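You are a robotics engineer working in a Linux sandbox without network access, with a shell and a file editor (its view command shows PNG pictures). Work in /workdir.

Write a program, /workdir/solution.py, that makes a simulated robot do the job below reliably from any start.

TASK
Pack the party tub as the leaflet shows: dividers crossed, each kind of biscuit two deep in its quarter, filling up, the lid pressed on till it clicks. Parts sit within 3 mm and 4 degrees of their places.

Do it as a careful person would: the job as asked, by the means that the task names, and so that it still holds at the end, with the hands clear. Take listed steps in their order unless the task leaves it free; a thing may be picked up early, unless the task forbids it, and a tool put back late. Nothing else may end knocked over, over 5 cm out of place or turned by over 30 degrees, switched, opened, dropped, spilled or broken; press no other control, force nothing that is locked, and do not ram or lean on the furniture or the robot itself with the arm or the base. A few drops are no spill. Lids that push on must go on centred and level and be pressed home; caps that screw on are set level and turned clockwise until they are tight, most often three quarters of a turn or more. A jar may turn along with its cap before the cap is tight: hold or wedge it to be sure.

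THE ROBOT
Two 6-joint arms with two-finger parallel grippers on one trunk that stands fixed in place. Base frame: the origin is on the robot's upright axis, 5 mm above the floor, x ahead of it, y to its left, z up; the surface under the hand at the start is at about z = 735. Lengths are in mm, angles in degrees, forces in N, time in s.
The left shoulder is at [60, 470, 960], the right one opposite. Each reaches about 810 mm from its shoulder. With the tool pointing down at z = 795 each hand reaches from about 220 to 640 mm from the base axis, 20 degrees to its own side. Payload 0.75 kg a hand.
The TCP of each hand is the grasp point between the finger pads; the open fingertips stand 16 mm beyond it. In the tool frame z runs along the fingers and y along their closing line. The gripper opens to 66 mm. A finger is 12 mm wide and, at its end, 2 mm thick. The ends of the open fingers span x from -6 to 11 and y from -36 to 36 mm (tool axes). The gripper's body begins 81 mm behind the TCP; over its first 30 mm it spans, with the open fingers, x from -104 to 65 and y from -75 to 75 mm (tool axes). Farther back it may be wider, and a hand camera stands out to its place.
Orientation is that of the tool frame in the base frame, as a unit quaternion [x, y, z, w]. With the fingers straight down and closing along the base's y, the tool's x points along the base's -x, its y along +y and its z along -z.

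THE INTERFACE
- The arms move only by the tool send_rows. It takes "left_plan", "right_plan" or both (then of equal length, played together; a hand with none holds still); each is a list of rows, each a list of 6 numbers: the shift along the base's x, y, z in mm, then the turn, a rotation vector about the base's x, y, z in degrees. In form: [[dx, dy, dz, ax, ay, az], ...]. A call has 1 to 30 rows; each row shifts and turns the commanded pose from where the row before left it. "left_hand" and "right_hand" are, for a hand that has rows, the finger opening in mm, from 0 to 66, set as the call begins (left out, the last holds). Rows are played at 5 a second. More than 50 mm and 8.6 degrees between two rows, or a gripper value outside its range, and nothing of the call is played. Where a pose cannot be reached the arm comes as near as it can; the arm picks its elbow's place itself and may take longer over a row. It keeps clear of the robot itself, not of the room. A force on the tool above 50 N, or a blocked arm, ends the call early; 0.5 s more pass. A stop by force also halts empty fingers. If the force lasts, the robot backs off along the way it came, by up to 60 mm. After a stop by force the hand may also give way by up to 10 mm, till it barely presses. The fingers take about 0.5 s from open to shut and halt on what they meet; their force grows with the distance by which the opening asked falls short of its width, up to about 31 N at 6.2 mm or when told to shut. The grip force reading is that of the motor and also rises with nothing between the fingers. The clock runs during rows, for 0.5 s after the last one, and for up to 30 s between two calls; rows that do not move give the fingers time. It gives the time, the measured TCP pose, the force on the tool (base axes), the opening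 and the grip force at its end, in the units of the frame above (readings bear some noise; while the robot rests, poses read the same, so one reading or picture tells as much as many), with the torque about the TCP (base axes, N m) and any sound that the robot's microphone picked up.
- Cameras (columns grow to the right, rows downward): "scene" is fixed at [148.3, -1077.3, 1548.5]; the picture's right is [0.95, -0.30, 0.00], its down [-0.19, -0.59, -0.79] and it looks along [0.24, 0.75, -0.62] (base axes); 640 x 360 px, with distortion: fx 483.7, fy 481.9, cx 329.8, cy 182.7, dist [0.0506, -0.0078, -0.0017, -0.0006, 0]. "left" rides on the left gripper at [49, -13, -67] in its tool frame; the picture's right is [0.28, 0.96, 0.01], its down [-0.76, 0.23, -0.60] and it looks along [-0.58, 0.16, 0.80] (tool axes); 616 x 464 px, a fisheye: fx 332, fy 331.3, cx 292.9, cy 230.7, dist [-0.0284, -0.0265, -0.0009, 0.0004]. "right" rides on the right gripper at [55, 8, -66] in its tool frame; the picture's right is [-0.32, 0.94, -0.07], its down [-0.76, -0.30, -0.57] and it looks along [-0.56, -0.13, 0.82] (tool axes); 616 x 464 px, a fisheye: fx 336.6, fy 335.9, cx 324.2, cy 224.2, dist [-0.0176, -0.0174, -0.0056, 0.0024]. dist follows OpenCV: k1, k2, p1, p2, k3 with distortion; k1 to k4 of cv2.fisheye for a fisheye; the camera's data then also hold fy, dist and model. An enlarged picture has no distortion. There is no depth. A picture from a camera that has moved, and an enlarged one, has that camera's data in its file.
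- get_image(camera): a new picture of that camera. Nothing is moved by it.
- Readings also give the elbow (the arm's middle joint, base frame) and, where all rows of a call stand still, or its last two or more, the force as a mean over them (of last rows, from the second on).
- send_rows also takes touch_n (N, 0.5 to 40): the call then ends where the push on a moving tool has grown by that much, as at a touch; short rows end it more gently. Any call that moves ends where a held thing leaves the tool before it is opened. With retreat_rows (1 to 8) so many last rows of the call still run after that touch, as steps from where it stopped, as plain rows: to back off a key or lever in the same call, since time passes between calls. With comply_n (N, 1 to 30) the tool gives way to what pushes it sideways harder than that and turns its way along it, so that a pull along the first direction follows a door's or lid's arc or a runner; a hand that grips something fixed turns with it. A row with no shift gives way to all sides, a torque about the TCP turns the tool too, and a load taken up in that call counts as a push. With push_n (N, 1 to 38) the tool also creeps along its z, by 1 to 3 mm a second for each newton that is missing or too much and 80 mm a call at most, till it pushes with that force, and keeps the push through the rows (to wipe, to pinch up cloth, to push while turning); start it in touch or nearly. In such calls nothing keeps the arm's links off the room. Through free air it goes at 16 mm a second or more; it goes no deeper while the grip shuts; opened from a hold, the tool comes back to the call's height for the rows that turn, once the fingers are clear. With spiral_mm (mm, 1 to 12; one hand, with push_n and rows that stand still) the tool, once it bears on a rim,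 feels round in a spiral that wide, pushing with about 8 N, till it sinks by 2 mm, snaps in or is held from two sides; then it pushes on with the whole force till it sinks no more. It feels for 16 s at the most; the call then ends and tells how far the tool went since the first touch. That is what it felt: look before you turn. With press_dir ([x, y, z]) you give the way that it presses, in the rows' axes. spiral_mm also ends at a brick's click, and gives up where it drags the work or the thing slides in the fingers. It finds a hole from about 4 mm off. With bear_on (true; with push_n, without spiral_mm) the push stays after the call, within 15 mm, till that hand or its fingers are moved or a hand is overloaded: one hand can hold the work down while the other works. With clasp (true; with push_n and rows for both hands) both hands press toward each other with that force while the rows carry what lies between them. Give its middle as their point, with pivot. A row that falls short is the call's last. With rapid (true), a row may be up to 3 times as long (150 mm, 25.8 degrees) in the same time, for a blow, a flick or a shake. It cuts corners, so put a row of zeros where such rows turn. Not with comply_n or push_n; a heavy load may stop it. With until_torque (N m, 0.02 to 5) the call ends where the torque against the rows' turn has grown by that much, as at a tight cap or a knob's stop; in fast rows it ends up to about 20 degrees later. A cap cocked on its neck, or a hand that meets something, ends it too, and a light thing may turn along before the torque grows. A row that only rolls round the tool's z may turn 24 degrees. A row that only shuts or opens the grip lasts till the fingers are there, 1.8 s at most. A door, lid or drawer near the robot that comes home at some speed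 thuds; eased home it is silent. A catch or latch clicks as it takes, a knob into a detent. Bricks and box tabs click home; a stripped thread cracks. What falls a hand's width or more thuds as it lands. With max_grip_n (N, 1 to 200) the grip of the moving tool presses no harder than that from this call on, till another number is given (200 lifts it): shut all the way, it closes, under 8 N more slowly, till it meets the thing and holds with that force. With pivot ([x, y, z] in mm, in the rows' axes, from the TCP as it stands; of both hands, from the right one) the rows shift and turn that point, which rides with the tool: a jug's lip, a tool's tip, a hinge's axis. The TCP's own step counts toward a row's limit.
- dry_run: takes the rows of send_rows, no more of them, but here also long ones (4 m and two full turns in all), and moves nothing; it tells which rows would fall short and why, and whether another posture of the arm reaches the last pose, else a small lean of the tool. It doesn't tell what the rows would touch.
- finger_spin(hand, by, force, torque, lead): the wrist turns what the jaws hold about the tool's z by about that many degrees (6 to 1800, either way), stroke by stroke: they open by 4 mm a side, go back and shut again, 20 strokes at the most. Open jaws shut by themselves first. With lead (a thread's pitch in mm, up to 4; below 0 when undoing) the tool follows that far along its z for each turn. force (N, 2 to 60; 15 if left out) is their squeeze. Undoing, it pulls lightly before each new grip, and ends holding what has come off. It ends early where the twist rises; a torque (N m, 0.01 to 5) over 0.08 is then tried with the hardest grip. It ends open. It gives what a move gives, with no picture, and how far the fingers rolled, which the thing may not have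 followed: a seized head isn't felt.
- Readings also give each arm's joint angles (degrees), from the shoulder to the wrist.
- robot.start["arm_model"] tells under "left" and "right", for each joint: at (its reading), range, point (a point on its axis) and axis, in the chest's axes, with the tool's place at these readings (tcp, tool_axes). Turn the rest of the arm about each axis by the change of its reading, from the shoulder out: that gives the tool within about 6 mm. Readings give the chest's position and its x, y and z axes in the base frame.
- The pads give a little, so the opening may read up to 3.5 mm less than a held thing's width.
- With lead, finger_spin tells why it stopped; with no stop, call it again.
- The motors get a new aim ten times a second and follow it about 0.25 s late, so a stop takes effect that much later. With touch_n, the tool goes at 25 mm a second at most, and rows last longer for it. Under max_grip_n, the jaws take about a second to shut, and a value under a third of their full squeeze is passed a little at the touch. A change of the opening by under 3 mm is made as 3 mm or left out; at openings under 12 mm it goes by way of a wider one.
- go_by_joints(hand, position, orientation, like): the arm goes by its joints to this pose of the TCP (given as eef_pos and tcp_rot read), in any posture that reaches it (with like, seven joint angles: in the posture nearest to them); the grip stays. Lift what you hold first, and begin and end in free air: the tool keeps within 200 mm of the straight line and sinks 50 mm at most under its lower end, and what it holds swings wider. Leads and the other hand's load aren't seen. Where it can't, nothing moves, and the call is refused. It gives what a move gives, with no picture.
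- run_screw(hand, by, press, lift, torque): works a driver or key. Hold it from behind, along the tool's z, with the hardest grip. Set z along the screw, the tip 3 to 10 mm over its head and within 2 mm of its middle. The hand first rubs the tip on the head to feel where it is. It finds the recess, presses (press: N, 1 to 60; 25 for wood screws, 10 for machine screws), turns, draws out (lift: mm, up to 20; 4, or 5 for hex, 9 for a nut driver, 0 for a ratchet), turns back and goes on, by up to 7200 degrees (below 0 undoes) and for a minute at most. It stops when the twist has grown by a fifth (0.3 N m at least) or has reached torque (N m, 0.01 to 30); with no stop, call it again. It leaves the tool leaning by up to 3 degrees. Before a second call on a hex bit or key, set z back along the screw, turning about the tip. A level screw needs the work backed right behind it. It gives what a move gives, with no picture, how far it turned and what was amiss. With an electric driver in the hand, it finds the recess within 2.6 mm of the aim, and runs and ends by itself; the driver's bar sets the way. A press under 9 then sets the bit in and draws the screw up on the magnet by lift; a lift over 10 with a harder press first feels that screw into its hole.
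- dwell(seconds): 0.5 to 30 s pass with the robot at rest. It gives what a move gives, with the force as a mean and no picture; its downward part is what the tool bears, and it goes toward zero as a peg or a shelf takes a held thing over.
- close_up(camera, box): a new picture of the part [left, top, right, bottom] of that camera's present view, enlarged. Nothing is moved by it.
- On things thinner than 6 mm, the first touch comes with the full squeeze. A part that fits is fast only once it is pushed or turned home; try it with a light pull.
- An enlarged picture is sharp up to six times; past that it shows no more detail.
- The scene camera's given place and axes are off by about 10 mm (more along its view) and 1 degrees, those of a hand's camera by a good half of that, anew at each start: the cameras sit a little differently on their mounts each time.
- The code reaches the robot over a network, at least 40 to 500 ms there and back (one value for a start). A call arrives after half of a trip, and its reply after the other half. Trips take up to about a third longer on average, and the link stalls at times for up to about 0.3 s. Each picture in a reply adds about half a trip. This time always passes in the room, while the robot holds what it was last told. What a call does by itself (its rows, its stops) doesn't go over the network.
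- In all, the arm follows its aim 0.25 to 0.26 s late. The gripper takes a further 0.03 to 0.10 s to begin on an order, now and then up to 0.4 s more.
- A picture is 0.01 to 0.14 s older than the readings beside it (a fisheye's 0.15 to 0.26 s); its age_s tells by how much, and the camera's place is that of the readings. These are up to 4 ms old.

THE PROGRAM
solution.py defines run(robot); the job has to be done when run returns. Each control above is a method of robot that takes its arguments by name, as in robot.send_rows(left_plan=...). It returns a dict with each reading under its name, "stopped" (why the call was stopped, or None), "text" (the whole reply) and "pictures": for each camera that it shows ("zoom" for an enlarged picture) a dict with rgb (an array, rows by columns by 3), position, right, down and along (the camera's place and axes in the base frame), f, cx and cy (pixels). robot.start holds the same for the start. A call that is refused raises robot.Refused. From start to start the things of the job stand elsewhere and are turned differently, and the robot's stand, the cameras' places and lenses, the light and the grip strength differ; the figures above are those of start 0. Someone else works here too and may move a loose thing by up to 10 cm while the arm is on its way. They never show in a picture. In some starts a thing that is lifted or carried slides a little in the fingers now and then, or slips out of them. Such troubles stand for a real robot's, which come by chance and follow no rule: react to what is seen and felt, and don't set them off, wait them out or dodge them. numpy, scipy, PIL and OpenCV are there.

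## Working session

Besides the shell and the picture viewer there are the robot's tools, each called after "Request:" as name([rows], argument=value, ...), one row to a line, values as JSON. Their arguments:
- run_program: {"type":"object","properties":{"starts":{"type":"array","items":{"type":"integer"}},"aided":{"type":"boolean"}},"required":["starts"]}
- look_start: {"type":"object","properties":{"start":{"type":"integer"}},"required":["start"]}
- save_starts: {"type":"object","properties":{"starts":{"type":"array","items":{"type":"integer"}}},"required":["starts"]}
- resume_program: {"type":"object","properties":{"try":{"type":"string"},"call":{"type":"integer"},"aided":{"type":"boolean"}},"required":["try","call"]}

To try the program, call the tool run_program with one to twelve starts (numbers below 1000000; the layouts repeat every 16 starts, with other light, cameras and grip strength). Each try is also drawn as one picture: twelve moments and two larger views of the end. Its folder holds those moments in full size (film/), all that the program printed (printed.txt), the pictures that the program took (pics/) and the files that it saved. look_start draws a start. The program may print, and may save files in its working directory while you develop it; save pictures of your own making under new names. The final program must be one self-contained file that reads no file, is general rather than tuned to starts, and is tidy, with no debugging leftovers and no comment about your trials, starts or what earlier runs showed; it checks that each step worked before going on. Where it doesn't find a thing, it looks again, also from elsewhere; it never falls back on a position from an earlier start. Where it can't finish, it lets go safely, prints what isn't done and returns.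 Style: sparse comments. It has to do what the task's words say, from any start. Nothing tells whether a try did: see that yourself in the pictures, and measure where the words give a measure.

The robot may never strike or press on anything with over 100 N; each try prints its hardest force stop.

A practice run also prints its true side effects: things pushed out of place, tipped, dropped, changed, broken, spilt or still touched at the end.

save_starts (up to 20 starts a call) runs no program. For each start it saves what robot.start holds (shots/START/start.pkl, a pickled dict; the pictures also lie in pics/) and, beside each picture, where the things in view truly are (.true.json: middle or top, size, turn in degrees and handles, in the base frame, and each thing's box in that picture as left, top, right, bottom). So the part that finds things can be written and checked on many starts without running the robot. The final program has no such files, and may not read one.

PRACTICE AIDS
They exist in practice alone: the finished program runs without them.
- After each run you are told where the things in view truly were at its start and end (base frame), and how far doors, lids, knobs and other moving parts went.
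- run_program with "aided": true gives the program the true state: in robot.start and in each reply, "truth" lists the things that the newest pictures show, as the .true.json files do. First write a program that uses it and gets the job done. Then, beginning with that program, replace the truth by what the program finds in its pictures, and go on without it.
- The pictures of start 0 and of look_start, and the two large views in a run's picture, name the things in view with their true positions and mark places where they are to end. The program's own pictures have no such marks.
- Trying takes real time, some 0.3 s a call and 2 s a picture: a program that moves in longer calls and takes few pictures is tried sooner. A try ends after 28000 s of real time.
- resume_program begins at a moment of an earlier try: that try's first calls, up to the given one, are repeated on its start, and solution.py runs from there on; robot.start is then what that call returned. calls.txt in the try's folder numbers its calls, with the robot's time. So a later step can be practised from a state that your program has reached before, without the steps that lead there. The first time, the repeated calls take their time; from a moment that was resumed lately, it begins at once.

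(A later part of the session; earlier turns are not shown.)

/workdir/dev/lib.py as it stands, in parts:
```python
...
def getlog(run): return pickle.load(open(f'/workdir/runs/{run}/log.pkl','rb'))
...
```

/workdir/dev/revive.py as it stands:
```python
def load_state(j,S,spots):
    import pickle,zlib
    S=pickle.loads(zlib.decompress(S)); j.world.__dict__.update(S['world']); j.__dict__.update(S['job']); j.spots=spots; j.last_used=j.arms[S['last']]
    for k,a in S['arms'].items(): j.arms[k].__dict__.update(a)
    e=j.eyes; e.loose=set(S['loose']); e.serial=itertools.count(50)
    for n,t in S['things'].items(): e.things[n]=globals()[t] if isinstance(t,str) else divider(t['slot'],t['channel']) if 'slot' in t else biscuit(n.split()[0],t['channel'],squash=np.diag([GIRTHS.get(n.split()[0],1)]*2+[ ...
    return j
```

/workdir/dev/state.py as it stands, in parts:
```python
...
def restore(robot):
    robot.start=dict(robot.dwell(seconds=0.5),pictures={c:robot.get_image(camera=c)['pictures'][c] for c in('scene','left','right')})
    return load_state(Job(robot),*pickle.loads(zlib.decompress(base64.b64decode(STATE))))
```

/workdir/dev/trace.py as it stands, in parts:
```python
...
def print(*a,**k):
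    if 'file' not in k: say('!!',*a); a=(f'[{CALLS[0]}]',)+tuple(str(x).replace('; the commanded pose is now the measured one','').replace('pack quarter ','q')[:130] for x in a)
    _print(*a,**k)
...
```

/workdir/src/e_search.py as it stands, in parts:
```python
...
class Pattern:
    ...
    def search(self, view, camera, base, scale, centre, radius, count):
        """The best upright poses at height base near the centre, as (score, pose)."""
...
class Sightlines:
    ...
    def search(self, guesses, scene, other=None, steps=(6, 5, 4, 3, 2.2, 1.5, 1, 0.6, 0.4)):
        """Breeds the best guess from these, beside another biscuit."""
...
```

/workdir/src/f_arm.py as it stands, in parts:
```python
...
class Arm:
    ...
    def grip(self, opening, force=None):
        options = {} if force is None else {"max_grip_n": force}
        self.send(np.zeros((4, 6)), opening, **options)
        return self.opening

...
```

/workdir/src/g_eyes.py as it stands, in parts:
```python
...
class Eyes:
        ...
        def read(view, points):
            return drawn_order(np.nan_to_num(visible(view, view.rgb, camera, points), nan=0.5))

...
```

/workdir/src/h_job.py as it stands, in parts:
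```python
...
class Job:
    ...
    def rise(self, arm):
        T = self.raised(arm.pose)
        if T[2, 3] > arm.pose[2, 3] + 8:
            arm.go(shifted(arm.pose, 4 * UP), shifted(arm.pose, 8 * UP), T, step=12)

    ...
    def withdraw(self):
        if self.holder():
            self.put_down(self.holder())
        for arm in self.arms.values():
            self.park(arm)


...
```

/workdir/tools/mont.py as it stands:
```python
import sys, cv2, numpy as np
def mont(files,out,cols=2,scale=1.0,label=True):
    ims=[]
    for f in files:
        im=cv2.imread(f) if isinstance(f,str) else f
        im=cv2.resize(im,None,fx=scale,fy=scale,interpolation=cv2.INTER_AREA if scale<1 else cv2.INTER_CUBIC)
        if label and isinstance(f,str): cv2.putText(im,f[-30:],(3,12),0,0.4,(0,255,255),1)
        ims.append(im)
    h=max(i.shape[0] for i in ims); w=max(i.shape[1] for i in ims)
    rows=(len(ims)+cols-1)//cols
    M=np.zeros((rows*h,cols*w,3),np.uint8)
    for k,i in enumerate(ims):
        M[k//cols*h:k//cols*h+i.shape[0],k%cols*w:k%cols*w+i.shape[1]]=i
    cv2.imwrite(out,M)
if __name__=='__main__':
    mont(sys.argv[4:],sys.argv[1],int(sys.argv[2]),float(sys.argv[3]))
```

```bash
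cd /workdir && cat dev/x.py && cat dev/trace.py && cat tools/build.sh && cat dev/t7.py
```

```text
def run(robot):
    j=restore(robot); W=41.3*j.world.scale
    def curve(arm,ds):
        out=[]
        for d in ds:
            arm.grip(W+6,200); arm.grip(W-d+3.5); o=arm.grip(W-d); a=f'{d}: {W-o:.1f}/{arm.reply[arm.side+"_grip_force"]}'
            r=robot.dwell(seconds=1.5); out.append(a+f' {W-r[arm.side+"_opening"]:.1f}/{r[arm.side+"_grip_force"]};')
        print(*out); arm.grip(W+10); j.rise(arm)
    curve(j.left,(.5,1,1.5,2,2,2,2.3,2.3,2.3,2.6,2.6,1,1.5))
    def close_on(s,arm,*a): curve(arm,(0,.5,1,1.5,2,2,2.3,2.6)); raise Failed('x')
    Job.close_on=close_on
    for k in('chocolate','pandan','butter'):
        try: j.fetch_biscuit(j.order.index(k))
        except Failed: pass
    j.withdraw()

# ======== development tracing (never part of the final file)
import pickle, os, time, traceback, zlib
MARK=[0]
np.set_printoptions(precision=1, suppress=True, linewidth=200, floatmode='fixed')
LOG=[]; TXT=open('trace.txt','w'); CALLS=[0]; TRUTH={}
def say(*a): print(f'[{CALLS[0]}]',*a,file=TXT,flush=True)
SNAPS={}; JOB=[]
def snapshot(j):
    w=dict(j.world.__dict__); w['cov']=w['cov'].copy()
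    th={n:('TUB' if t is TUB else 'LID' if t is LID else 'FALLEN_LID' if t is FALLEN_LID else dict(t.shape.keywords)) for n,t in j.eyes.things.items()}
    job={a:b for a,b in j.__dict__.items() if a not in('world','arms','left','right','eyes','last_used','spots')}
    return zlib.compress(pickle.dumps(dict(world=w,arms={k:{a:b for a,b in arm.__dict__.items() if a not in('robot','world','reply')} for k,arm in j.arms.items()},job=job,last=j.last_used.side,loose=j.eyes.loose,things=th)),1)
class Spy:
    def __init__(s,r):
        s._r=r; s.start=r.start; s.Refused=r.Refused; LOG.append(('start',{},r.start)); TRUTH['now']=TRUTH['start']=r.start.get('truth')
    def __getattr__(s,n):
        def f(**k):
            if CALLS[0]>1100: raise SystemError('too many calls')
            if JOB and (n!='send_rows' or LOG[-1][0]!='send_rows' or MARK[0]): SNAPS[CALLS[0]]=snapshot(JOB[0]); MARK[0]=0
            r=getattr(s._r,n)(**k); CALLS[0]+=1
            q=dict(r)
            if q.get('pictures'): q['pictures']={c:{a:(cv2.imencode('.png',b)[1] if a=='rgb' else b) for a,b in p.items()} for c,p in r['pictures'].items()}
            LOG.append((n,k,q))
            if r.get('truth'): TRUTH['now']=r['truth']
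            if r.get('stopped'): say('STOPPED',r['stopped'])
            for a in r:
                if 'sound' in a or 'hear' in a: say('SOUND',a,r[a])
            return r
        return f
VIEWS=[]
_v0=View.__init__
def _v(s,p,c):
    _v0(s,p,c); s.call=CALLS[0]; s.im=np.ascontiguousarray(np.clip(s.rgb[...,::-1]*200,0,255).astype(np.uint8)); VIEWS.append((s.call,c,s.im)); cv2.putText(s.im,f'{s.call}',(5,s.im.shape[0]-8),0,.8,(0,255,255),2)
View.__init__=_v
def _dots(im,uv,col,r=1):
    for u in np.reshape(uv,(-1,2)):
        if abs(u).max()<3000: cv2.circle(im,tuple(int(round(a*8)) for a in u),int(r*8),col,-1,cv2.LINE_AA,3)
_f0=World.fit
QUIET=[0]
def _show(view,name,f):
    say(f'   fit {view.camera[:5]} {name} n{f.count}/{f.seen.sum()} share {f.share:.2f} surprise {f.surprise:.1f}')
    if name!='trial': uv=view.project(apply(f.pose,f.points)); _dots(view.im,uv[f.seen],(0,0,255)); _dots(view.im,uv[f.matched],(255,0,255))
def _f(s,view,name,shape,start=None,reach=None):
    f=_f0(s,view,name,shape,start,reach)
    if not QUIET[0]: _show(view,name,f)
    return f
World.fit=_f
_a0=World.accept
def _a(s,view,name,f):
    if QUIET[0]==2: return _a0(s,view,name,f)
    h=view.camera.split()[0]; h=h if h in SHOULDERS else 'right'
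    b=s.pose(name,h); _a0(s,view,name,f); uv=view.project(apply(f.pose,f.points)); _dots(view.im,uv[f.seen],(0,0,255)); _dots(view.im,uv[f.matched],(0,255,0))
    say(f'      accept {name}: change in {h} frame',difference(s.pose(name,h),b),f'k {s.scale:.3f}')
World.accept=_a
_g0=Arm.go
def _g(s,*p,**k):
    n=CALLS[0]; _g0(s,*p,**k)
    if k.get('within'): say(f'   go {s.side} calls {CALLS[0]-n} err',difference(s.pose,p[-1]),'F',s.reply.get(s.side+'_mean force'))
Arm.go=_g
_p0=Arm.grip
def _p(s,*a,**k):
    o=_p0(s,*a,**k); say('   grip',a,k,'->',o,s.reply[s.side+'_grip_force']); return o
Arm.grip=_p
def _wrap(cls,n,show=False):
    f=getattr(cls,n)
    def g(s,*a,**k):
        MARK[0]=1
        if not show: say('==',n,*[getattr(x,'side',x) for x in a if isinstance(x,(str,int,Arm))])
        r=f(s,*a,**k)
        if show: say('  ',n,'->',r)
        return r
    setattr(cls,n,g)
for _n in dir(Job):
    if _n.split('_')[0] in('survey','read','locate','find','take','fit','pass','pack','set','press','recover','hover','pick','check','nudge','draw','turn','stand','inspect','free','look','round','deliver','fetch','sort','drag','put','note','close'): _wrap(Job,_n)
for _n in('read_leaflet','identify_divider','notice_biscuits'): _wrap(Eyes,_n,True)
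def _wf(n):
    f=globals()[n]
    def g(*a,**k):
        r=f(*a,**k); say('  ',n,'->',str(r).replace('np.float64','').replace('np.int64','').replace('np.float32','')); return r
    globals()[n]=g
_wf('slot_scores'); _wf('drawn_order')
def tell():
    T=TRUTH['now']
    tub=[t for t in T or [] if t['name']=='party tub']
    if not tub: return ''
    tub=tub[0]; k=tub['size'][0]/160; yaw=wrap(tub['yaw'],90); out=[]
    for t in T:
        p=(np.array(t['centre'])-tub['centre'])@rot_z(yaw); z=t['foot_top_z'][0]-tub['foot_top_z'][0]
        if abs(p[:2]).max()<90 and t['name'].endswith(' biscuit'): out.append(f"{t['name'][:2]} z{z:.0f} {p[:2]-np.sign(p[:2])*39.4*k} t{t['tilt']}")
    return '; '.join(out)
_l0=Job.look_into_tub
def _l(s,*a,**k):
    r=_l0(s,*a,**k); say('   TUB est','; '.join(f"{st[-1][:2]} {s.world.pose(st[-1],'tub')[:2,3]-q*s.world.scale}{'' if st[-1] in r else '?'}" for st,q in zip(s.stacks,QUARTERS) if st),'| true',tell()); return r
Job.look_into_tub=_l
PLACED=[]
_k0=Job.stack
def _k(s,name,quarter):
    arm=s.holder()
    if arm:
        w=s.world; e=apply(w.pose(name,'tub'),BISCUIT_MIDDLE*w.scale)-BISCUIT_MIDDLE*w.scale-apply(inverse(w.pose('tub')),s.biscuit_seat(quarter))
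        say('   PLACE',name[:2],arm.side[0],'L',len(s.stacks[quarter]),e,f'tilt {tilt_of(w.pose(name)):.0f} pitch {180-tilt_of(arm.pose):.0f} room {s.room(arm.pose,arm.opening+4.5):.1f} toolx',w.pose(arm.side,'tub')[:2,0])
    _k0(s,name,quarter)
Job.stack=_k
_c0=Job.close_on
def _c(s,arm,name,*a,**k):
    say('   close_on',name,'tips in thing',apply(inverse(s.world.pose(name)),arm.tips),f'pitch {180-tilt_of(arm.pose):.0f}'); _c0(s,arm,name,*a,**k)
Job.close_on=_c
_e0=Job.lid_is_square
def _e(s):
    ok=_e0(s); T={t['name']:t for t in TRUTH['now'] or []}; r=difference(s.world.pose("lid"), s.lid_seat(s.flip))
    say('   LID est',ok,r,'| true',*([np.subtract(T['tub lid']['centre'],T['party tub']['centre'])-[0,0,32.1*s.world.scale],wrap(T['tub lid']['yaw']-T['party tub']['yaw'],90),T['tub lid']['tilt']] if 'tub lid' in T and 'party tub' in T else [])); return ok
Job.lid_is_square=_e
_s0=Eyes.fit_strays
def _s(s,shots,kind,point):
    P=_s0(s,shots,kind,point); T=TRUTH['now'] or []; tub=[t for t in T if t['name']=='party tub']; B=inverse(s.world.pose('tub')); k=s.world.scale
    tr=(lambda c:(np.array(c)-[*tub[0]['centre'][:2],tub[0]['foot_top_z'][0]])@rot_z(wrap(tub[0]['yaw'],90))) if tub else lambda c:apply(B,c)
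    say('   STRAY',kind[:4],'at',apply(B,point),*[f'{apply(p,BISCUIT_MIDDLE*k)} t{tilt_of(p):.0f}' for p in P],'| true',*[f"{tr(t['centre'])} t{t['tilt']}" for t in T if t['name'].startswith(kind[:4])])
    for p in P:
        for v,C in shots:
            for Q,c in((ring(20.65,0,24),(255,0,0)),(np.r_[ring(20.65,12,24),ring(9,12,10)],(255,255,0))): _dots(v.im,v.project(apply(C@p,Q*k)),c)
    return P
Eyes.fit_strays=_s
_h0=Eyes.track_held
def _h(s,view,arm):
    QUIET[0]=1; r=_h0(s,view,arm); QUIET[0]=0; say('   held',arm.held,r,'slide',s.world[arm.side+' grip']); return r
Eyes.track_held=_h
_t0=Eyes.track_tub
def _t(s,*a):
    QUIET[0]=1; r=_t0(s,*a); QUIET[0]=0; return r
Eyes.track_tub=_t
_b0=Eyes.believe
def _b(s,view,name,f,*a):
    if QUIET[0]: _show(view,name,f)
    return _b0(s,view,name,f,*a)
Eyes.believe=_b
_j0=Job.__init__
def _j(s,r): _j0(s,r); JOB[:]=[s]
Job.__init__=_j
_print=print
def print(*a,**k):
    if 'file' not in k: say('!!',*a); a=(f'[{CALLS[0]}]',)+tuple(str(x).replace('; the commanded pose is now the measured one','').replace('pack quarter ','q')[:130] for x in a)
    _print(*a,**k)
_run=run
def run(robot):
    try: _run(Spy(robot))
    except Exception: traceback.print_exc(); say(traceback.format_exc())
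    pickle.dump(dict(SNAPS,spots=JOB[0].spots if JOB else []),open('snaps.pkl','wb'))
    pickle.dump(LOG,open('log.pkl','wb'))
    pickle.dump([(n,c,cv2.imencode('.jpg',im,[1,92])[1]) for n,c,im in VIEWS],open('views.pkl','wb'))
#!/bin/bash
# build.sh [extra files...]  -> solution.py
cd /workdir; python3 - "$@" <<'P'
import sys,glob
open('solution.py','w').write('\n\n'.join(open(f).read() for f in sorted(glob.glob('src/*.py'))+sys.argv[1:]))
P
python3 -m py_compile solution.py && wc -l solution.py
import sys,re; sys.path.insert(0,'dev')
from lib import *
for run in sys.argv[2:]:
  L=getlog(run); k=[t for t in L[0][2]['truth'] if t['name']=='party tub'][0]['size'][0]/160; print(run,f'width {41.3*k:.1f}')
  for l in open(f'runs/{run}/trace.txt'):
    m=re.match(r'\[(\d+)\] == close_on (\w+) (%s)'%sys.argv[1],l)
    if m:
        n,s=int(m[1]),m[2]; print(' ',n,s[0],m[3][:2],f"dt {L[n+1][2]['time_s']-L[n][2]['time_s']:.1f}",' '.join(f"{e[2][s+'_opening']}/{e[2][s+'_grip_force']}" for e in L[n:n+8] if s+'_opening' in e[2] and e[0]=='send_rows'))
```

```bash
cd /workdir && cat > dev/x.py <<'E'
def run(robot):
    j=restore(robot); W=41.3*j.world.scale
    arm=j.left; out=[]
    for i in range(16):
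        arm.grip(W+5+(i*1.37)%6); t=arm.reply['time_s']; o=arm.grip(0,1); a=f'{W-o:.1f}/{arm.reply[arm.side+"_grip_force"]}'
        r=robot.dwell(seconds=3); out.append(a+f' {W-r[arm.side+"_opening"]:.1f}/{r[arm.side+"_grip_force"]};')
    print(*out[:8]); print(*out[8:]); arm.grip(W+10); j.rise(arm)
    j.withdraw()
E
tools/build.sh dev/state.py dev/x.py dev/trace.py
```

```text
2355 solution.py
```

Request:
resume_program(try="024_start37", call=135)

```text
start 37: the program ran to its end; ended at 466 s after 55 calls; force stops 0; side effects: biscuit strawberry broken; picture: runs/028_start37/film.png
truly, at the start (base frame, mm): party tub middle [420.0, -34.0, 763.0], turned -67.0 degrees; tub divider middle [434.0, -371.0, 764.0], turned -173.0 degrees; tub divider middle [434.0, -406.0, 764.0], turned -167.0 degrees; pandan biscuit middle [316.0, 181.0, 750.0], turned -135.0 degrees; pandan biscuit middle [292.0, 311.0, 750.0], turned 0.0 degrees; chocolate biscuit middle [249.0, 150.0, 750.0], turned -97.0 degrees; chocolate biscuit middle [319.0, 115.0, 750.0], turned -175.0 degrees; strawberry biscuit middle [233.0, 303.0, 750.0], turned -80.0 degrees; strawberry biscuit middle [309.0, 250.0, 750.0], turned -175.0 degrees; butter biscuit middle [263.0, 99.0, 750.0], turned 115.0 degrees; butter biscuit middle [247.0, 220.0, 750.0], turned 111.0 degrees; tub lid middle [439.0, -258.0, 763.0], turned -80.0 degrees; middle bearing block middle [471.0, 316.0, 762.0], turned -137.0 degrees; lower bearing block middle [395.0, 375.0, 750.0], turned -31.0 degrees; upper bearing block middle [514.0, 382.0, 761.0], turned -131.0 degrees; biscuit tray middle [281.0, 198.0, 746.0], turned -82.0 degrees
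truly, at the end (base frame, mm): party tub middle [418.0, -34.0, 763.0], turned -67.0 degrees; tub divider middle [418.0, -34.0, 761.0], turned -67.0 degrees; tub divider middle [418.0, -34.0, 761.0], turned 23.0 degrees; pandan biscuit middle [316.0, 181.0, 750.0], turned -135.0 degrees; pandan biscuit middle [292.0, 311.0, 750.0], turned 0.0 degrees; chocolate biscuit middle [249.0, 150.0, 750.0], turned -97.0 degrees; chocolate biscuit middle [319.0, 115.0, 750.0], turned -175.0 degrees; strawberry biscuit middle [233.0, 303.0, 750.0], turned -80.0 degrees; strawberry biscuit middle [311.0, 248.0, 750.0], turned -179.0 degrees; butter biscuit middle [370.0, -14.0, 750.0], turned -170.0 degrees; butter biscuit middle [247.0, 220.0, 750.0], turned 111.0 degrees; tub lid middle [439.0, -258.0, 763.0], turned -80.0 degrees; lower bearing block middle [404.0, 459.0, 750.0], turned -81.0 degrees; lower bearing block middle [395.0, 375.0, 750.0], turned -31.0 degrees; middle bearing block middle [477.0, 454.0, 762.0], turned -78.0 degrees; upper bearing block middle [514.0, 382.0, 761.0], turned -131.0 degrees
[52] 3.9/1.6 3.7/1.9; 4.2/2.9 4.2/3.0; 4.5/2.6 4.5/2.6; 4.9/2.4 4.7/2.4; 6.5/7.0 7.7/2.8; 6.5/1.6 6.5/1.1; 6.7/1.9 6.7/0.6; 6.5/1.4 6.5/1.5;
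[52] 6.7/0.7 6.7/1.3; 6.2/0.7 6.2/0.7; 7.2/2.2 7.2/2.3; 6.7/1.1 6.7/1.1; 7.7/1.8 7.5/1.7; 6.7/1.6 6.7/1.6; 6.5/1.4 6.5/1.0; 6.9/1.3 6.9/1.7;
```

```bash
cd /workdir && for r in 025 026 027; do echo == $r; cat runs/${r}_start37/printed.txt; grep -A22 "^def run(robot):" runs/${r}_start37/solution.py | sed -n '/restore(robot)/,/withdraw/p'; done; grep grip runs/027_start37/trace.txt | head -30
```

```text
== 025
[9] 2: 2.2/1.6 2.2/1.6 z783.0 t1
[17] 2.5: 2.7/0.1 2.7/0.0 z750.0 t0
[22] 3: 4.2/0.1 4.2/0.0 z750.0 t0
[27] 3.5: 2.2/0.1 2.2/0.0 z750.0 t0
[32] 4: 4.9/0.1 4.9/0.2 z750.0 t0
Traceback (most recent call last):
  File "solution.py", line 2356, in run
    try: _run(Spy(robot))
         ~~~~^^^^^^^^^^^^
  File "solution.py", line 2207, in run
    try: j.fetch_biscuit(j.order.index('chocolate'))
         ~~~~~~~~~~~~~~~^^^^^^^^^^^^^^^^^^^^^^^^^^^^
  File "solution.py", line 2280, in g
    r=f(s,*a,**k)
  File "solution.py", line 1865, in fetch_biscuit
    self.aim(arm, self.place(name, BISCUIT_MIDDLE), 180)
    ~~~~~~~~^^^^^^^^^^^^^^^^^^^^^^^^^^^^^^^^^^^^^^^^^^^^
  File "solution.py", line 1407, in aim
    self.travel(arm, *cheapest(options, arm.barrier, "a viewpoint"), opening=None if arm.held else 66)
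    ~~~~~~~~~~~^^^^^^^^^^^^^^^^^^^^^^^^^^^^^^^^^^^^^^^^^^^^^^^^^^^^^^^^^^^^^^^^^^^^^^^^^^^^^^^^^^^^^^^
  File "solution.py", line 1389, in travel
    self.park(self.other(arm))
    ~~~~~~~~~^^^^^^^^^^^^^^^^^
  File "solution.py", line 1382, in park
    self.rise(arm)
    ~~~~~~~~~^^^^^
  File "solution.py", line 1377, in rise
    arm.go(shifted(arm.pose, 4 * UP), shifted(arm.pose, 8 * UP), T, step=12)
    ~~~~~~^^^^^^^^^^^^^^^^^^^^^^^^^^^^^^^^^^^^^^^^^^^^^^^^^^^^^^^^^^^^^^^^^^
  File "solution.py", line 2268, in _g
    n=CALLS[0]; _g0(s,*p,**k)
                ~~~^^^^^^^^^^
  File "solution.py", line 934, in go
    stopped = self.glide(*poses, **options)
  File "solution.py", line 925, in glide
    return self.follow(path[1:], **options)
           ~~~~~~~~~~~^^^^^^^^^^^^^^^^^^^^^
  File "solution.py", line 888, in follow
    if self.send(rows[i:i + 30], **options)["stopped"]:
       ~~~~~~~~~^^^^^^^^^^^^^^^^^^^^^^^^^^^
  File "solution.py", line 866, in send
    self.reply = self.robot.send_rows(**options)
                 ~~~~~~~~~~~~~~~~~~~~^^^^^^^^^^^
  File "solution.py", line 2230, in f
    if JOB and (n!='send_rows' or LOG[-1][0]!='send_rows' or MARK[0]): SNAPS[CALLS[0]]=snapshot(JOB[0]); MARK[0]=0
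                                                                                       ~~~~~~~~^^^^^^^^
  File "solution.py", line 2223, in snapshot
    return zlib.compress(pickle.dumps(dict(world=w,arms={k:{a:b for a,b in arm.__dict__.items() if a not in('robot','world','reply')} for k,arm in j.arms.items()},job=job,last=j.last_used.side,loose=j.eyes.loose,things=th)),1)
                         ~~~~~~~~~~~~^^^^^^^^^^^^^^^^^^^^^^^^^^^^^^^^^^^^^^^^^^^^^^^^^^^^^^^^^^^^^^^^^^^^^^^^^^^^^^^^^^^^^^^^^^^^^^^^^^^^^^^^^^^^^^^^^^^^^^^^^^^^^^^^^^^^^^^^^^^^^^^^^^^^^^^^^^^^^^^^^^^^^^^^^^^^^^^^^^^^^^^^^^
AttributeError: Can't get local object 'run.<locals>.close_on'
    j=restore(robot); arm=j.left; W=41.3*j.world.scale
    def curve(arm,ds):
        for d in ds:
            o=arm.grip(W-d,4); out=[f'{d}: {W-o:.1f}/{arm.reply[arm.side+"_grip_force"]}']
            P=arm.pose; arm.go(shifted(P,30*UP),step=12); out.append(f'{W-arm.opening:.1f}/{arm.reply[arm.side+"_grip_force"]}')
            r=robot.get_image(camera=arm.side); t=min([t for t in r['truth'] if t['name'].endswith(' biscuit')],key=lambda t:norm(t['centre']-arm.tips)); out.append(f"z{t['centre'][2]} t{t['tilt']}")
            arm.go(P,step=6,within=1.4); arm.grip(W+10); print(*out)
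    curve(arm,(2,2.5,3,3.5,4))
    def close_on(arm,*a): curve(arm,(2,3,3.5,4)); raise Failed('x')
    j.close_on=close_on
    try: j.fetch_biscuit(j.order.index('chocolate'))
    except Failed: j.withdraw()
== 026
[16] 1 2.4s 1.2/1.0 1.2/0.6; 2.6s 1.7/1.0 1.7/1.5; 2.0s 1.5/0.5 1.5/1.0; 2.5s 1.9/1.8 1.9/2.1;
[28] 1.5 2.6s 1.5/1.3 1.5/1.2; 2.6s 2.2/7.4 4.7/2.6; 2.8s 5.7/2.5 5.5/3.2; 2.9s 6.7/3.3 6.7/2.0;
[40] 2 3.1s 7.9/2.3 7.9/2.8; 3.3s 8.2/3.2 8.5/2.9; 2.9s 8.5/3.1 8.5/3.1; 2.4s 7.7/1.3 7.7/1.5;
[52] 2.5 3.5s 8.9/2.8 8.9/3.0; 3.5s 8.7/2.7 8.7/2.5; 2.5s 8.2/1.6 8.2/1.5; 3.1s 9.2/3.6 9.2/3.5;
[64] 3 3.0s 8.5/1.8 8.5/1.8; 3.0s 8.7/2.2 8.7/2.2; 2.6s 8.7/2.8 8.7/2.4; 2.9s 9.5/3.1 9.5/3.3;
[76] 3.5 3.5s 9.2/2.7 9.2/2.7; 3.3s 9.5/2.8 9.5/3.6; 2.6s 9.2/2.2 9.2/2.1; 3.1s 9.7/3.3 9.7/3.4;
[88] 4 3.7s 9.9/3.2 9.9/2.9; 3.1s 9.7/2.0 9.7/2.5; 3.3s 9.9/3.1 9.9/3.5; 3.1s 10.2/3.4 10.2/3.1;
    j=restore(robot); arm=j.left; W=41.3*j.world.scale
    for f in (1,1.5,2,2.5,3,3.5,4):
        out=[]
        for gap in (10,10,4,4):
            arm.grip(W+gap); t=arm.reply['time_s']; o=arm.grip(0,f); a=f'{arm.reply["time_s"]-t:.1f}s {W-o:.1f}/{arm.reply["left_grip_force"]}'
            r=robot.dwell(seconds=1.5); out.append(a+f' {W-r["left_opening"]:.1f}/{r["left_grip_force"]};')
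        print(f,*out)
    arm.grip(W+10)



# ======== development tracing (never part of the final file)
import pickle, os, time, traceback, zlib
MARK=[0]
np.set_printoptions(precision=1, suppress=True, linewidth=200, floatmode='fixed')
LOG=[]; TXT=open('trace.txt','w'); CALLS=[0]; TRUTH={}
def say(*a): print(f'[{CALLS[0]}]',*a,file=TXT,flush=True)
SNAPS={}; JOB=[]
def snapshot(j):
    w=dict(j.world.__dict__); w['cov']=w['cov'].copy()
    th={n:('TUB' if t is TUB else 'LID' if t is LID else 'FALLEN_LID' if t is FALLEN_LID else dict(t.shape.keywords)) for n,t in j.eyes.things.items()}
    job={a:b for a,b in j.__dict__.items() if a not in('world','arms','left','right','eyes','last_used','spots')}
--
def run(robot):
    try: _run(Spy(robot))
    except Exception: traceback.print_exc(); say(traceback.format_exc())
    pickle.dump(dict(SNAPS,spots=JOB[0].spots if JOB else []),open('snaps.pkl','wb'))
    pickle.dump(LOG,open('log.pkl','wb'))
    pickle.dump([(n,c,cv2.imencode('.jpg',im,[1,92])[1]) for n,c,im in VIEWS],open('views.pkl','wb'))
== 027
[56] 0.5: 0.5/0.2 0.5/0.4; 1: 1.2/1.4 1.2/0.8; 1.5: 1.7/0.1 1.7/0.1; 2: 1.7/0.0 1.7/0.1; 2: 1.7/0.1 1.7/0.1; 2: 1.7/0.1 1.7/0.0; 2.3: 2.7/0.1 2.7/0.0; 2.3: 2.7/0.1 2.7/0.0; 2.3: 2.7/0.0 2.7/0.0; 2.6: 2.7/0.0 2.7/0.0; 2.6: 2.7/0.0 2.7/0.1; 1: 0.7/0.0 0.7/0.1; 1.5: 1.7/0.1 1.7/0.1;
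[97] 0: -0.1/0.4 -0.1/0.1; 0.5: 0.5/0.8 0.5/1.3; 1: 0.7/1.9 0.7/2.1; 1.5: 1.2/0.1 1.2/0.1; 2: 2.2/0.0 2.2/0.0; 2: 2.2/0.0 2.2/0.0; 2.3: 2.2/0.1 2.2/0.1; 2.6: 3.2/0.1 3.2/0.0;
[142] 0: -0.3/0.0 -0.3/0.0; 0.5: 0.5/0.3 0.5/1.4; 1: 0.7/1.6 0.7/1.7; 1.5: 1.7/0.1 1.7/0.1; 2: 1.7/0.0 1.7/0.0; 2: 1.7/0.0 1.7/0.1; 2.3: 2.7/0.1 2.7/0.1; 2.6: 2.7/0.1 2.7/0.1;
[184] 0: -0.3/0.1 -0.3/0.3; 0.5: 0.2/1.0 0.2/1.0; 1: 0.5/2.1 0.5/2.4; 1.5: 1.7/0.1 1.7/0.1; 2: 1.7/0.1 1.7/0.1; 2: 1.7/0.0 1.7/0.0; 2.3: 2.7/0.1 2.7/0.1; 2.6: 2.7/0.0 2.7/0.1;
    j=restore(robot); W=41.3*j.world.scale
    def curve(arm,ds):
        out=[]
        for d in ds:
            arm.grip(W+6,200); arm.grip(W-d+3.5); o=arm.grip(W-d); a=f'{d}: {W-o:.1f}/{arm.reply[arm.side+"_grip_force"]}'
            r=robot.dwell(seconds=1.5); out.append(a+f' {W-r[arm.side+"_opening"]:.1f}/{r[arm.side+"_grip_force"]};')
        print(*out); arm.grip(W+10); j.rise(arm)
    curve(j.left,(.5,1,1.5,2,2,2,2.3,2.3,2.3,2.6,2.6,1,1.5))
    def close_on(s,arm,*a): curve(arm,(0,.5,1,1.5,2,2,2.3,2.6)); raise Failed('x')
    Job.close_on=close_on
    for k in('chocolate','pandan','butter'):
        try: j.fetch_biscuit(j.order.index(k))
        except Failed: pass
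    j.withdraw()
[5]    grip (np.float64(44.68428126274178), 200) {} -> 45.0 0.0
[6]    grip (np.float64(41.68428126274178),) {} -> 42.0 0.0
[7]    grip (np.float64(38.18428126274178),) {} -> 38.2 0.2
[9]    grip (np.float64(44.68428126274178), 200) {} -> 44.2 0.1
[10]    grip (np.float64(41.18428126274178),) {} -> 41.2 0.0
[11]    grip (np.float64(37.68428126274178),) {} -> 37.5 1.4
[13]    grip (np.float64(44.68428126274178), 200) {} -> 44.5 0.1
[14]    grip (np.float64(40.68428126274178),) {} -> 40.5 0.1
[15]    grip (np.float64(37.18428126274178),) {} -> 37.0 0.1
[17]    grip (np.float64(44.68428126274178), 200) {} -> 45.0 0.1
[18]    grip (np.float64(40.18428126274178),) {} -> 40.0 0.0
[19]    grip (np.float64(36.68428126274178),) {} -> 37.0 0.0
[21]    grip (np.float64(44.68428126274178), 200) {} -> 45.0 0.0
[22]    grip (np.float64(40.18428126274178),) {} -> 40.0 0.0
[23]    grip (np.float64(36.68428126274178),) {} -> 37.0 0.1
[25]    grip (np.float64(44.68428126274178), 200) {} -> 45.0 0.2
[26]    grip (np.float64(40.18428126274178),) {} -> 40.0 0.1
[27]    grip (np.float64(36.68428126274178),) {} -> 37.0 0.1
[29]    grip (np.float64(44.68428126274178), 200) {} -> 45.0 0.0
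[30]    grip (np.float64(39.88428126274178),) {} -> 40.0 0.0
[31]    grip (np.float64(36.38428126274178),) {} -> 36.0 0.1
[33]    grip (np.float64(44.68428126274178), 200) {} -> 45.0 0.0
[34]    grip (np.float64(39.88428126274178),) {} -> 40.0 0.1
[35]    grip (np.float64(36.38428126274178),) {} -> 36.0 0.1
[37]    grip (np.float64(44.68428126274178), 200) {} -> 45.0 0.0
[38]    grip (np.float64(39.88428126274178),) {} -> 40.0 0.0
[39]    grip (np.float64(36.38428126274178),) {} -> 36.0 0.0
[41]    grip (np.float64(44.68428126274178), 200) {} -> 45.0 0.0
[42]    grip (np.float64(39.584281262741776),) {} -> 40.0 0.0
[43]    grip (np.float64(36.084281262741776),) {} -> 36.0 0.0
```

```bash
cd /workdir && cat > dev/t8.py <<'E'
import sys; sys.path.insert(0,'dev')
from lib import *
L=getlog(sys.argv[1]); t0=0
for i,(n,k,r) in enumerate(L[int(sys.argv[2]):int(sys.argv[3])]):
    print(i,n,k.get('left_hand'),k.get('max_grip_n'),f"dt {r['time_s']-t0:.2f}",r['left_opening'],r['left_grip_force'],r.get('heard')); t0=r['time_s']
print(L[int(sys.argv[3])-1][2]['text'])
E
python3 dev/t8.py 027_start37 0 18
```

```text
0 start None None dt 312.80 51.0 0.0 None
1 dwell None None dt 1.40 51.0 0.1 NoneTraceback (most recent call last):
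  File "/workdir/dev/t8.py", line 5, in <module>
    print(i,n,k.get('left_hand'),k.get('max_grip_n'),f"dt {r['time_s']-t0:.2f}",r['left_opening'],r['left_grip_force'],r.get('heard')); t0=r['time_s']
                                                           ~^^^^^^^^^^
KeyError: 'time_s'
```

```bash
cd /workdir && ls runs/027_start37 runs/027_start37/film | head -40; cat > dev/t8.py <<'E'
import sys,re,glob
for f in sorted(glob.glob('runs/0[12]*/trace.txt')):
    run=f.split('/')[1]
    if int(run[:3])>24 or int(run[:3])<17: continue
    L=open(f).read().split('\n'); full=[]; out=[]; k=1
    for i,l in enumerate(L):
        m=re.search(r' k (\d\.\d+)',l)
        if m: k=float(m[1])
        m=re.search(r'== close_on (\w+) (\w+)',l)
        if m:
            g=re.search(r'-> ([\d.]+) ([\d.]+)',L[i+1])
            if not g: continue
            if m[2] in('upper','lower','lid'): full.append(float(g[2]))
            else: out.append((m[2][0],41.3*k-float(g[1]),float(g[2])))
    if out: print(run,full[:1],'| S',*[f'{d:.1f}/{F}' for n,d,F in out if n=='s'],'| o',*[f'{d:.1f}/{F}' for n,d,F in out if n!='s'][:8])
E
python3 dev/t8.py
```

```text
runs/027_start37:
calls.txt
film
film.png
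log.pkl
pics
printed.txt
snaps.pkl
solution.py
trace.txt
views.pkl

runs/027_start37/film:
00_311s.png
01_315s.png
02_351s.png
03_370s.png
04_413s.png
05_436s.png
06_485s.png
07_511s.png
08_569s.png
09_599s.png
10_666s.png
11_700s.png
022_start34 [31.3] | S 3.3/5.0 3.3/4.3 | o 1.0/3.8 1.0/4.0 1.0/4.2 1.5/6.6 1.5/5.0 1.5/6.0 1.0/4.6 1.3/3.5
023_start48 [24.3] | S 1.7/4.0 1.6/3.9 1.8/3.6 1.9/3.6 2.0/3.8 | o 0.7/4.2 1.0/6.4 0.9/5.6 1.0/4.4 1.0/5.2 1.0/4.8 1.2/6.6 1.0/5.3
023_start49 [29.2] | S 1.6/4.2 | o 0.9/4.3 0.8/5.6 1.3/6.8 1.3/6.2 38.1/5.9
023_start51 [24.7] | S | o -2.5/3.9 -9.3/5.6 -6.1/3.3 -3.9/3.5 -1.2/4.8 0.6/3.9 -7.8/4.1 -1.3/3.9
023_start52 [26.9] | S 1.8/4.9 1.8/4.9 1.5/4.2 1.3/4.3 | o 0.9/6.0 0.6/3.0 0.9/4.9 0.4/3.8 0.4/3.9 0.4/3.9 0.8/6.1 1.0/7.2
023_start53 [30.1] | S 1.6/4.8 1.6/5.0 1.6/4.0 1.6/4.9 | o 0.9/6.2 1.3/7.0 0.9/4.7 1.3/6.8 0.9/6.0 0.9/6.7 0.9/5.6 0.5/3.8
023_start54 [28.4] | S 2.4/4.1 2.3/3.5 2.9/4.6 | o 0.9/3.5 1.1/5.5 1.6/6.1 0.8/3.2 1.6/4.8 1.1/5.3 1.0/4.7 1.3/4.9
023_start56 [30.1] | S 3.7/4.0 3.6/3.5 3.6/3.5 | o 1.6/6.3 1.6/4.2 1.5/5.7 1.5/4.9 0.7/4.2 0.7/3.9 0.9/4.5 0.9/4.5
023_start61 [24.9] | S 3.1/4.4 3.1/4.7 | o 1.2/4.6 1.3/5.0 1.1/4.9 1.1/4.2 1.2/5.7 1.1/4.5 1.1/4.8 0.9/2.8
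024_start37 [27.1] | S 5.2/2.9 4.2/2.2 6.6/7.4 4.6/3.1 | o 1.7/4.4 1.2/3.5 1.1/3.2 1.1/4.8 1.1/4.1 1.1/4.0 0.8/3.7 0.8/3.0
024_start48 [24.0] | S 1.6/3.5 2.0/3.9 1.7/3.7 2.2/3.9 | o 0.3/3.0 0.8/5.6 39.4/1.8 1.2/5.9 0.8/4.5 1.0/4.7 1.0/3.9 0.9/5.3
024_start49 [29.3] | S 1.6/3.0 1.8/3.3 1.5/2.4 | o 0.7/4.0 0.6/2.0 0.9/6.1 0.6/4.3 0.9/6.6 0.6/4.7
024_start51 [24.9] | S 1.8/3.5 1.8/3.0 1.7/3.3 1.7/2.9 | o 0.8/3.7 0.7/3.1 1.0/5.3 0.7/2.6 0.7/4.1 0.7/4.7 0.7/4.5 1.0/4.0
024_start52 [26.5] | S 1.1/3.0 0.8/3.3 0.8/2.7 1.3/4.8 | o 0.6/4.1 0.8/5.6 0.6/3.9 0.4/3.9 0.6/3.4 0.4/3.9 0.6/4.4 0.6/4.1
024_start61 [25.4] | S 2.1/2.6 2.0/2.8 2.6/3.0 2.4/3.1 | o 0.8/2.9 0.8/4.1 0.7/3.6 0.9/4.4 0.5/2.2 0.7/3.0 0.7/3.4 0.7/3.1
```

```bash
cd /workdir && ls runs/025_start37/pics | head -30; cat runs/025_start37/calls.txt | sed -n 134,170p | cut -c1-200; sed -n 1,200p dev/lib.py | grep -n "^def " 
```

```text
171_scene.json
171_scene.png
172_left.json
172_left.png
173_right.json
173_right.png
176_left.json
176_left.png
182_left.json
182_left.png
190_left.json
190_left.png
196_left.json
196_left.png
201_left.json
201_left.png
134 310.8 s send_rows
135 312.8 s send_rows
136 314.2 s dwell
137 314.7 s get_image
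138 315.4 s get_image
139 316.2 s get_image
140 319.3 s send_rows
141 321.3 s send_rows
142 321.8 s get_image
143 324.6 s send_rows
144 326.4 s send_rows
145 329.4 s send_rows
146 331.4 s send_rows
147 331.9 s get_image
148 334.7 s send_rows
149 336.3 s send_rows
150 337.9 s send_rows
151 339.4 s send_rows
152 341.4 s send_rows
153 344.3 s send_rows
154 346.3 s send_rows
155 346.8 s get_image
156 349.4 s send_rows
157 351.4 s send_rows
158 353.8 s send_rows
159 355.8 s send_rows
160 356.2 s get_image
161 358.9 s send_rows
162 360.9 s send_rows
163 363.3 s send_rows
164 365.2 s send_rows
165 365.7 s get_image
166 368.6 s send_rows
167 370.5 s send_rows
6:def picfiles(run): return sorted(glob.glob(f'{run}/pics/*.png'),key=lambda f:(int(f.split('/')[-1].split('_')[0]),f))
7:def loadf(f): p=json.load(open(f[:-3]+'json')); p['rgb']=cv2.imread(f)[...,::-1]; return p
8:def load(run,n): return loadf(picfiles(run)[3+n])
9:def pics(run):
13:def show(v): return np.ascontiguousarray(np.clip(v.rgb[...,::-1]*200,0,255).astype(np.uint8))
14:def dots(im,uv,col,r=1):
18:def drawfit(im,v,f):
20:def logpic(L,n,cam=None):
24:def getlog(run): return pickle.load(open(f'/workdir/runs/{run}/log.pkl','rb'))
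27:def revive(d):
33:def looks(pat='*'):
38:def rundata(run):
56:def job_at(run,n):
```

```bash
cd /workdir && python3 - <<'E'
import cv2,numpy as np
ims=[cv2.imread(f'runs/025_start37/pics/{n}_left.png')[130:400,130:470] for n in (172,176,182,190,196,201)]
cv2.imwrite('view/a.png',np.vstack([np.hstack(ims[:3]),np.hstack(ims[3:])]))
import sys; sys.path.insert(0,'dev')
from lib import *
L=getlog('025_start37')
for i,(n,k,r) in enumerate(L):
    if n=='send_rows' and 'left_hand' in k: print(i,round(k['left_hand'],1),k.get('max_grip_n'),r['left_opening'],r['left_grip_force'],r.get('heard'),r['time_s'])
    if r.get('truth'): print('   ',[ (t['centre'],t['size']) for t in r['truth'] if t['name'].startswith('straw')])
print(L[15][2]['text'])
E
```

```text
    [([233.0, 303.0, 750.0], [39.0, 39.0, 11.0]), ([309.0, 250.0, 750.0], [39.0, 39.0, 11.0])]
    [([233.0, 303.0, 750.0], [39.0, 39.0, 11.0]), ([309.0, 250.0, 750.0], [39.0, 39.0, 11.0])]
    [([233.0, 303.0, 750.0], [39.0, 39.0, 11.0]), ([309.0, 250.0, 750.0], [39.0, 39.0, 11.0])]
    [([233.0, 303.0, 750.0], [39.0, 39.0, 11.0]), ([309.0, 250.0, 750.0], [39.0, 39.0, 11.0])]
    [([233.0, 303.0, 750.0], [39.0, 39.0, 11.0]), ([309.0, 250.0, 750.0], [39.0, 39.0, 11.0])]
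5 36.7 4 36.5 1.6 None 319.3
    [([233.0, 303.0, 750.0], [39.0, 39.0, 11.0]), ([308.0, 249.0, 750.0], [39.0, 39.0, 11.0])]
    [([233.0, 303.0, 750.0], [39.0, 39.0, 11.0]), ([310.0, 248.0, 783.0], [39.0, 39.0, 11.0])]
    [([233.0, 303.0, 750.0], [39.0, 39.0, 11.0]), ([310.0, 248.0, 783.0], [39.0, 39.0, 11.0])]
    [([233.0, 303.0, 750.0], [39.0, 39.0, 11.0]), ([308.0, 249.0, 752.0], [39.0, 39.0, 11.0])]
9 48.7 None 48.5 0.1 None 326.4
    [([233.0, 303.0, 750.0], [39.0, 39.0, 11.0]), ([308.0, 249.0, 750.0], [39.0, 39.0, 11.0])]
10 36.2 4 36.0 0.1 None 329.4
    [([233.0, 303.0, 750.0], [39.0, 39.0, 11.0]), ([310.0, 248.0, 750.0], [39.0, 39.0, 11.0])]
    [([233.0, 303.0, 750.0], [39.0, 39.0, 11.0]), ([309.0, 248.0, 750.0], [39.0, 39.0, 11.0])]
    [([233.0, 303.0, 750.0], [39.0, 39.0, 11.0]), ([309.0, 248.0, 750.0], [39.0, 39.0, 11.0])]
    [([233.0, 303.0, 750.0], [39.0, 39.0, 11.0]), ([309.0, 248.0, 750.0], [39.0, 39.0, 11.0])]
    [([233.0, 303.0, 750.0], [39.0, 39.0, 11.0]), ([309.0, 248.0, 750.0], [39.0, 39.0, 11.0])]
    [([233.0, 303.0, 750.0], [39.0, 39.0, 11.0]), ([309.0, 248.0, 750.0], [39.0, 39.0, 11.0])]
    [([233.0, 303.0, 750.0], [39.0, 39.0, 11.0]), ([310.0, 249.0, 751.0], [39.0, 39.0, 11.0])]
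17 48.7 None 49.0 0.0 None 341.4
    [([233.0, 303.0, 750.0], [39.0, 39.0, 11.0]), ([310.0, 249.0, 750.0], [39.0, 39.0, 11.0])]
18 35.7 4 34.5 0.1 None 344.3
    [([233.0, 303.0, 750.0], [39.0, 39.0, 11.0]), ([310.0, 248.0, 750.0], [39.0, 39.0, 11.0])]
    [([233.0, 303.0, 750.0], [39.0, 39.0, 11.0]), ([310.0, 248.0, 750.0], [39.0, 39.0, 11.0])]
    [([233.0, 303.0, 750.0], [39.0, 39.0, 11.0]), ([310.0, 248.0, 750.0], [39.0, 39.0, 11.0])]
    [([233.0, 303.0, 750.0], [39.0, 39.0, 11.0]), ([310.0, 248.0, 750.0], [39.0, 39.0, 11.0])]
22 48.7 None 48.5 0.0 None 351.4
    [([233.0, 303.0, 750.0], [39.0, 39.0, 11.0]), ([310.0, 248.0, 750.0], [39.0, 39.0, 11.0])]
23 35.2 4 36.5 0.1 None 353.8
    [([233.0, 303.0, 750.0], [39.0, 39.0, 11.0]), ([310.0, 248.0, 750.0], [39.0, 39.0, 11.0])]
    [([233.0, 303.0, 750.0], [39.0, 39.0, 11.0]), ([310.0, 248.0, 750.0], [39.0, 39.0, 11.0])]
    [([233.0, 303.0, 750.0], [39.0, 39.0, 11.0]), ([310.0, 248.0, 750.0], [39.0, 39.0, 11.0])]
    [([233.0, 303.0, 750.0], [39.0, 39.0, 11.0]), ([310.0, 248.0, 750.0], [39.0, 39.0, 11.0])]
27 48.7 None 48.5 0.0 None 360.9
    [([233.0, 303.0, 750.0], [39.0, 39.0, 11.0]), ([310.0, 248.0, 750.0], [39.0, 39.0, 11.0])]
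28 34.7 4 33.8 0.1 None 363.3
    [([233.0, 303.0, 750.0], [39.0, 39.0, 11.0]), ([310.0, 248.0, 750.0], [39.0, 39.0, 11.0])]
    [([233.0, 303.0, 750.0], [39.0, 39.0, 11.0]), ([310.0, 248.0, 750.0], [39.0, 39.0, 11.0])]
    [([233.0, 303.0, 750.0], [39.0, 39.0, 11.0]), ([310.0, 248.0, 750.0], [39.0, 39.0, 11.0])]
    [([233.0, 303.0, 750.0], [39.0, 39.0, 11.0]), ([310.0, 248.0, 750.0], [39.0, 39.0, 11.0])]
32 48.7 None 48.8 0.0 None 370.5
    [([233.0, 303.0, 750.0], [39.0, 39.0, 11.0]), ([310.0, 248.0, 750.0], [39.0, 39.0, 11.0])]
time_s: 337.9
left_eef_pos: [308.7, 242.0, 771.0]
left_tcp_rot: [0.342, 0.938, -0.016, 0.046]
left_force: [-7.2, 4.7, 7.9]
left_mean force: [-6.16, 5.16, 8.04]
left_moment: [0.3, 0.31, 0.04]
left_opening: 36.0
left_grip_force: 0.0
left_joint angles: [42.7, 19.6, 0.0, 127.9, -0.7, 27.0, 3.1]
left_elbow: [175.0, 364.1, 1222.9]
right_eef_pos: [323.4, -467.5, 982.3]
right_tcp_rot: [0.018, 1.0, 0.015, 0.002]
right_force: [3.9, -1.0, 3.6]
right_mean force: [4.42, -1.24, 2.71]
right_moment: [0.06, 0.37, -0.01]
right_opening: 65.8
right_grip_force: 0.0
right_joint angles: [-0.7, -16.1, 0.0, 122.1, 1.8, 73.8, 0.9]
right_elbow: [34.0, -469.9, 1265.1]
left joints allow a turn about the tool's z of: [180.0, -170.0]
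chest position: [0.1, 0.2, 960.1]
chest axes: [[1.0, 0.0, 0.0], [0.0, 1.0, 0.0], [0.0, 0.0, 1.0]]
```

View /workdir/view/a.png

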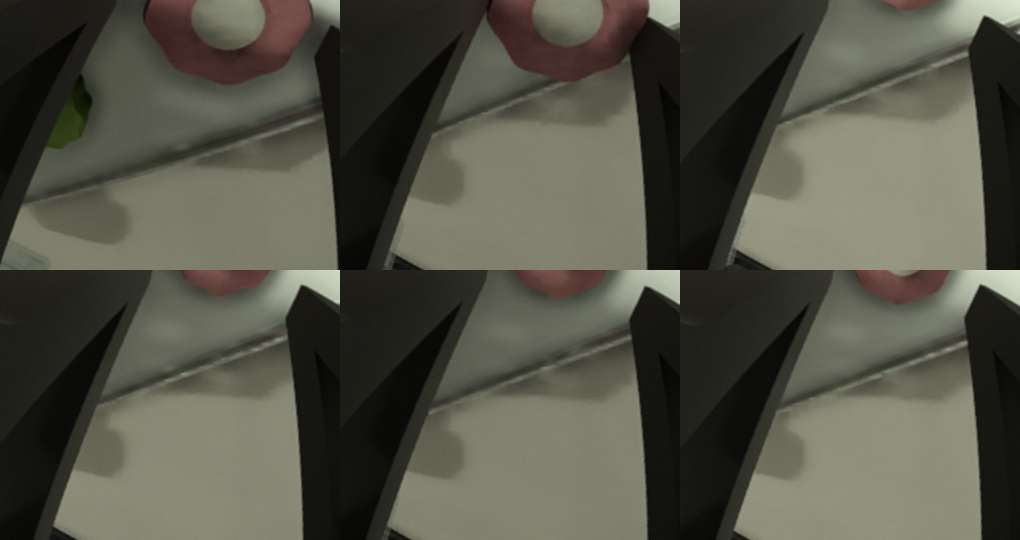

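```bash
cd /workdir && python3 - <<'E'
import sys; sys.path.insert(0,'dev')
from lib import *
L=getlog('027_start37'); o=51.0; out=[]
for i,(n,k,r) in enumerate(L):
    if 'left_opening' not in r: continue
    if n=='send_rows' and 'left_hand' in k and i>44:
        a=k['left_hand']; g=r['left_opening']; F=r['left_grip_force']; res=g-F/5-(o+round(a-o))
        if abs(res)>0.15 or F>0.25: out.append(f'{i}: {o}->{a:.2f} got {g}/{F} res {res:.1f}')
    o=r['left_opening']
print(*out,sep='\n')
for run in ('024_start37','024_start48'):
  L=getlog(run); o={'left':66,'right':66}; m={'left':200,'right':200}; out=[]
  for i,(n,k,r) in enumerate(L):
    if 'left_opening' not in r: continue
    for s in o:
      if n=='send_rows' and s+'_hand' in k:
        m[s]=k.get('max_grip_n',m[s]); a=k[s+'_hand']; g=r[s+'_opening']
        if 0<a<66: out.append(f'[{m[s]}] {o[s]}->{a:.1f}:{g}')
      o[s]=r[s+'_opening']
  print(*out[:24],sep='; ')
E
```

```text
117: 42.0->38.18 got 38.2/0.3 res 0.1
121: 41.2->37.68 got 38.0/1.6 res 0.5
159: 42.0->38.18 got 38.5/1.0 res 0.3
163: 41.5->37.68 got 38.2/2.1 res 0.3
165: 38.2->44.68 got 45.2/0.0 res 1.0
167: 40.2->37.18 got 37.0/0.1 res -0.2
[200] 66.0->20.0:20.5; [200] 1.8->12.0:11.8; [200] 65.8->20.0:20.0; [200] 1.8->12.0:11.8; [200] 66.0->49.7:50.0; [200] 50.0->49.7:50.0; [4] 37.0->42.0:42.0; [4] 66.0->49.7:51.0; [4] 51.0->49.7:51.0; [4] 33.5->43.5:43.5; [200] 65.8->49.7:49.8; [200] 49.8->49.7:49.8; [4] 34.5->41.9:41.5; [4] 66.0->49.6:51.2; [4] 51.2->49.6:51.2; [4] 37.5->41.9:42.5; [4] 66.0->49.6:51.0; [4] 51.0->49.6:51.0; [4] 37.5->41.9:41.5; [4] 66.0->49.6:51.0; [4] 51.0->49.6:51.0; [4] 37.5->43.9:43.5; [4] 66.0->49.6:51.0; [4] 51.0->49.6:51.0
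[200] 65.9->20.0:20.2; [200] 1.8->12.0:11.8; [200] 65.9->20.0:19.7; [200] 1.8->12.0:11.8; [200] 65.9->50.4:50.0; [200] 50.0->50.4:50.0; [4] 39.1->42.7:43.1; [200] 65.8->50.4:50.8; [200] 50.8->50.4:50.8; [4] 37.8->47.8:47.7; [4] 65.8->50.4:50.8; [4] 50.8->50.4:50.8; [4] 37.4->42.7:42.4; [4] 65.9->50.4:51.0; [4] 51.0->50.4:51.0; [4] 38.6->48.6:48.6; [4] 65.9->50.4:50.0; [4] 50.0->50.4:50.0; [4] 0.0->44.9:44.5; [4] 65.5->50.4:50.5; [4] 50.5->50.4:50.5; [4] 38.2->42.7:43.1; [4] 65.9->50.4:50.0; [4] 50.0->50.4:50.0
```

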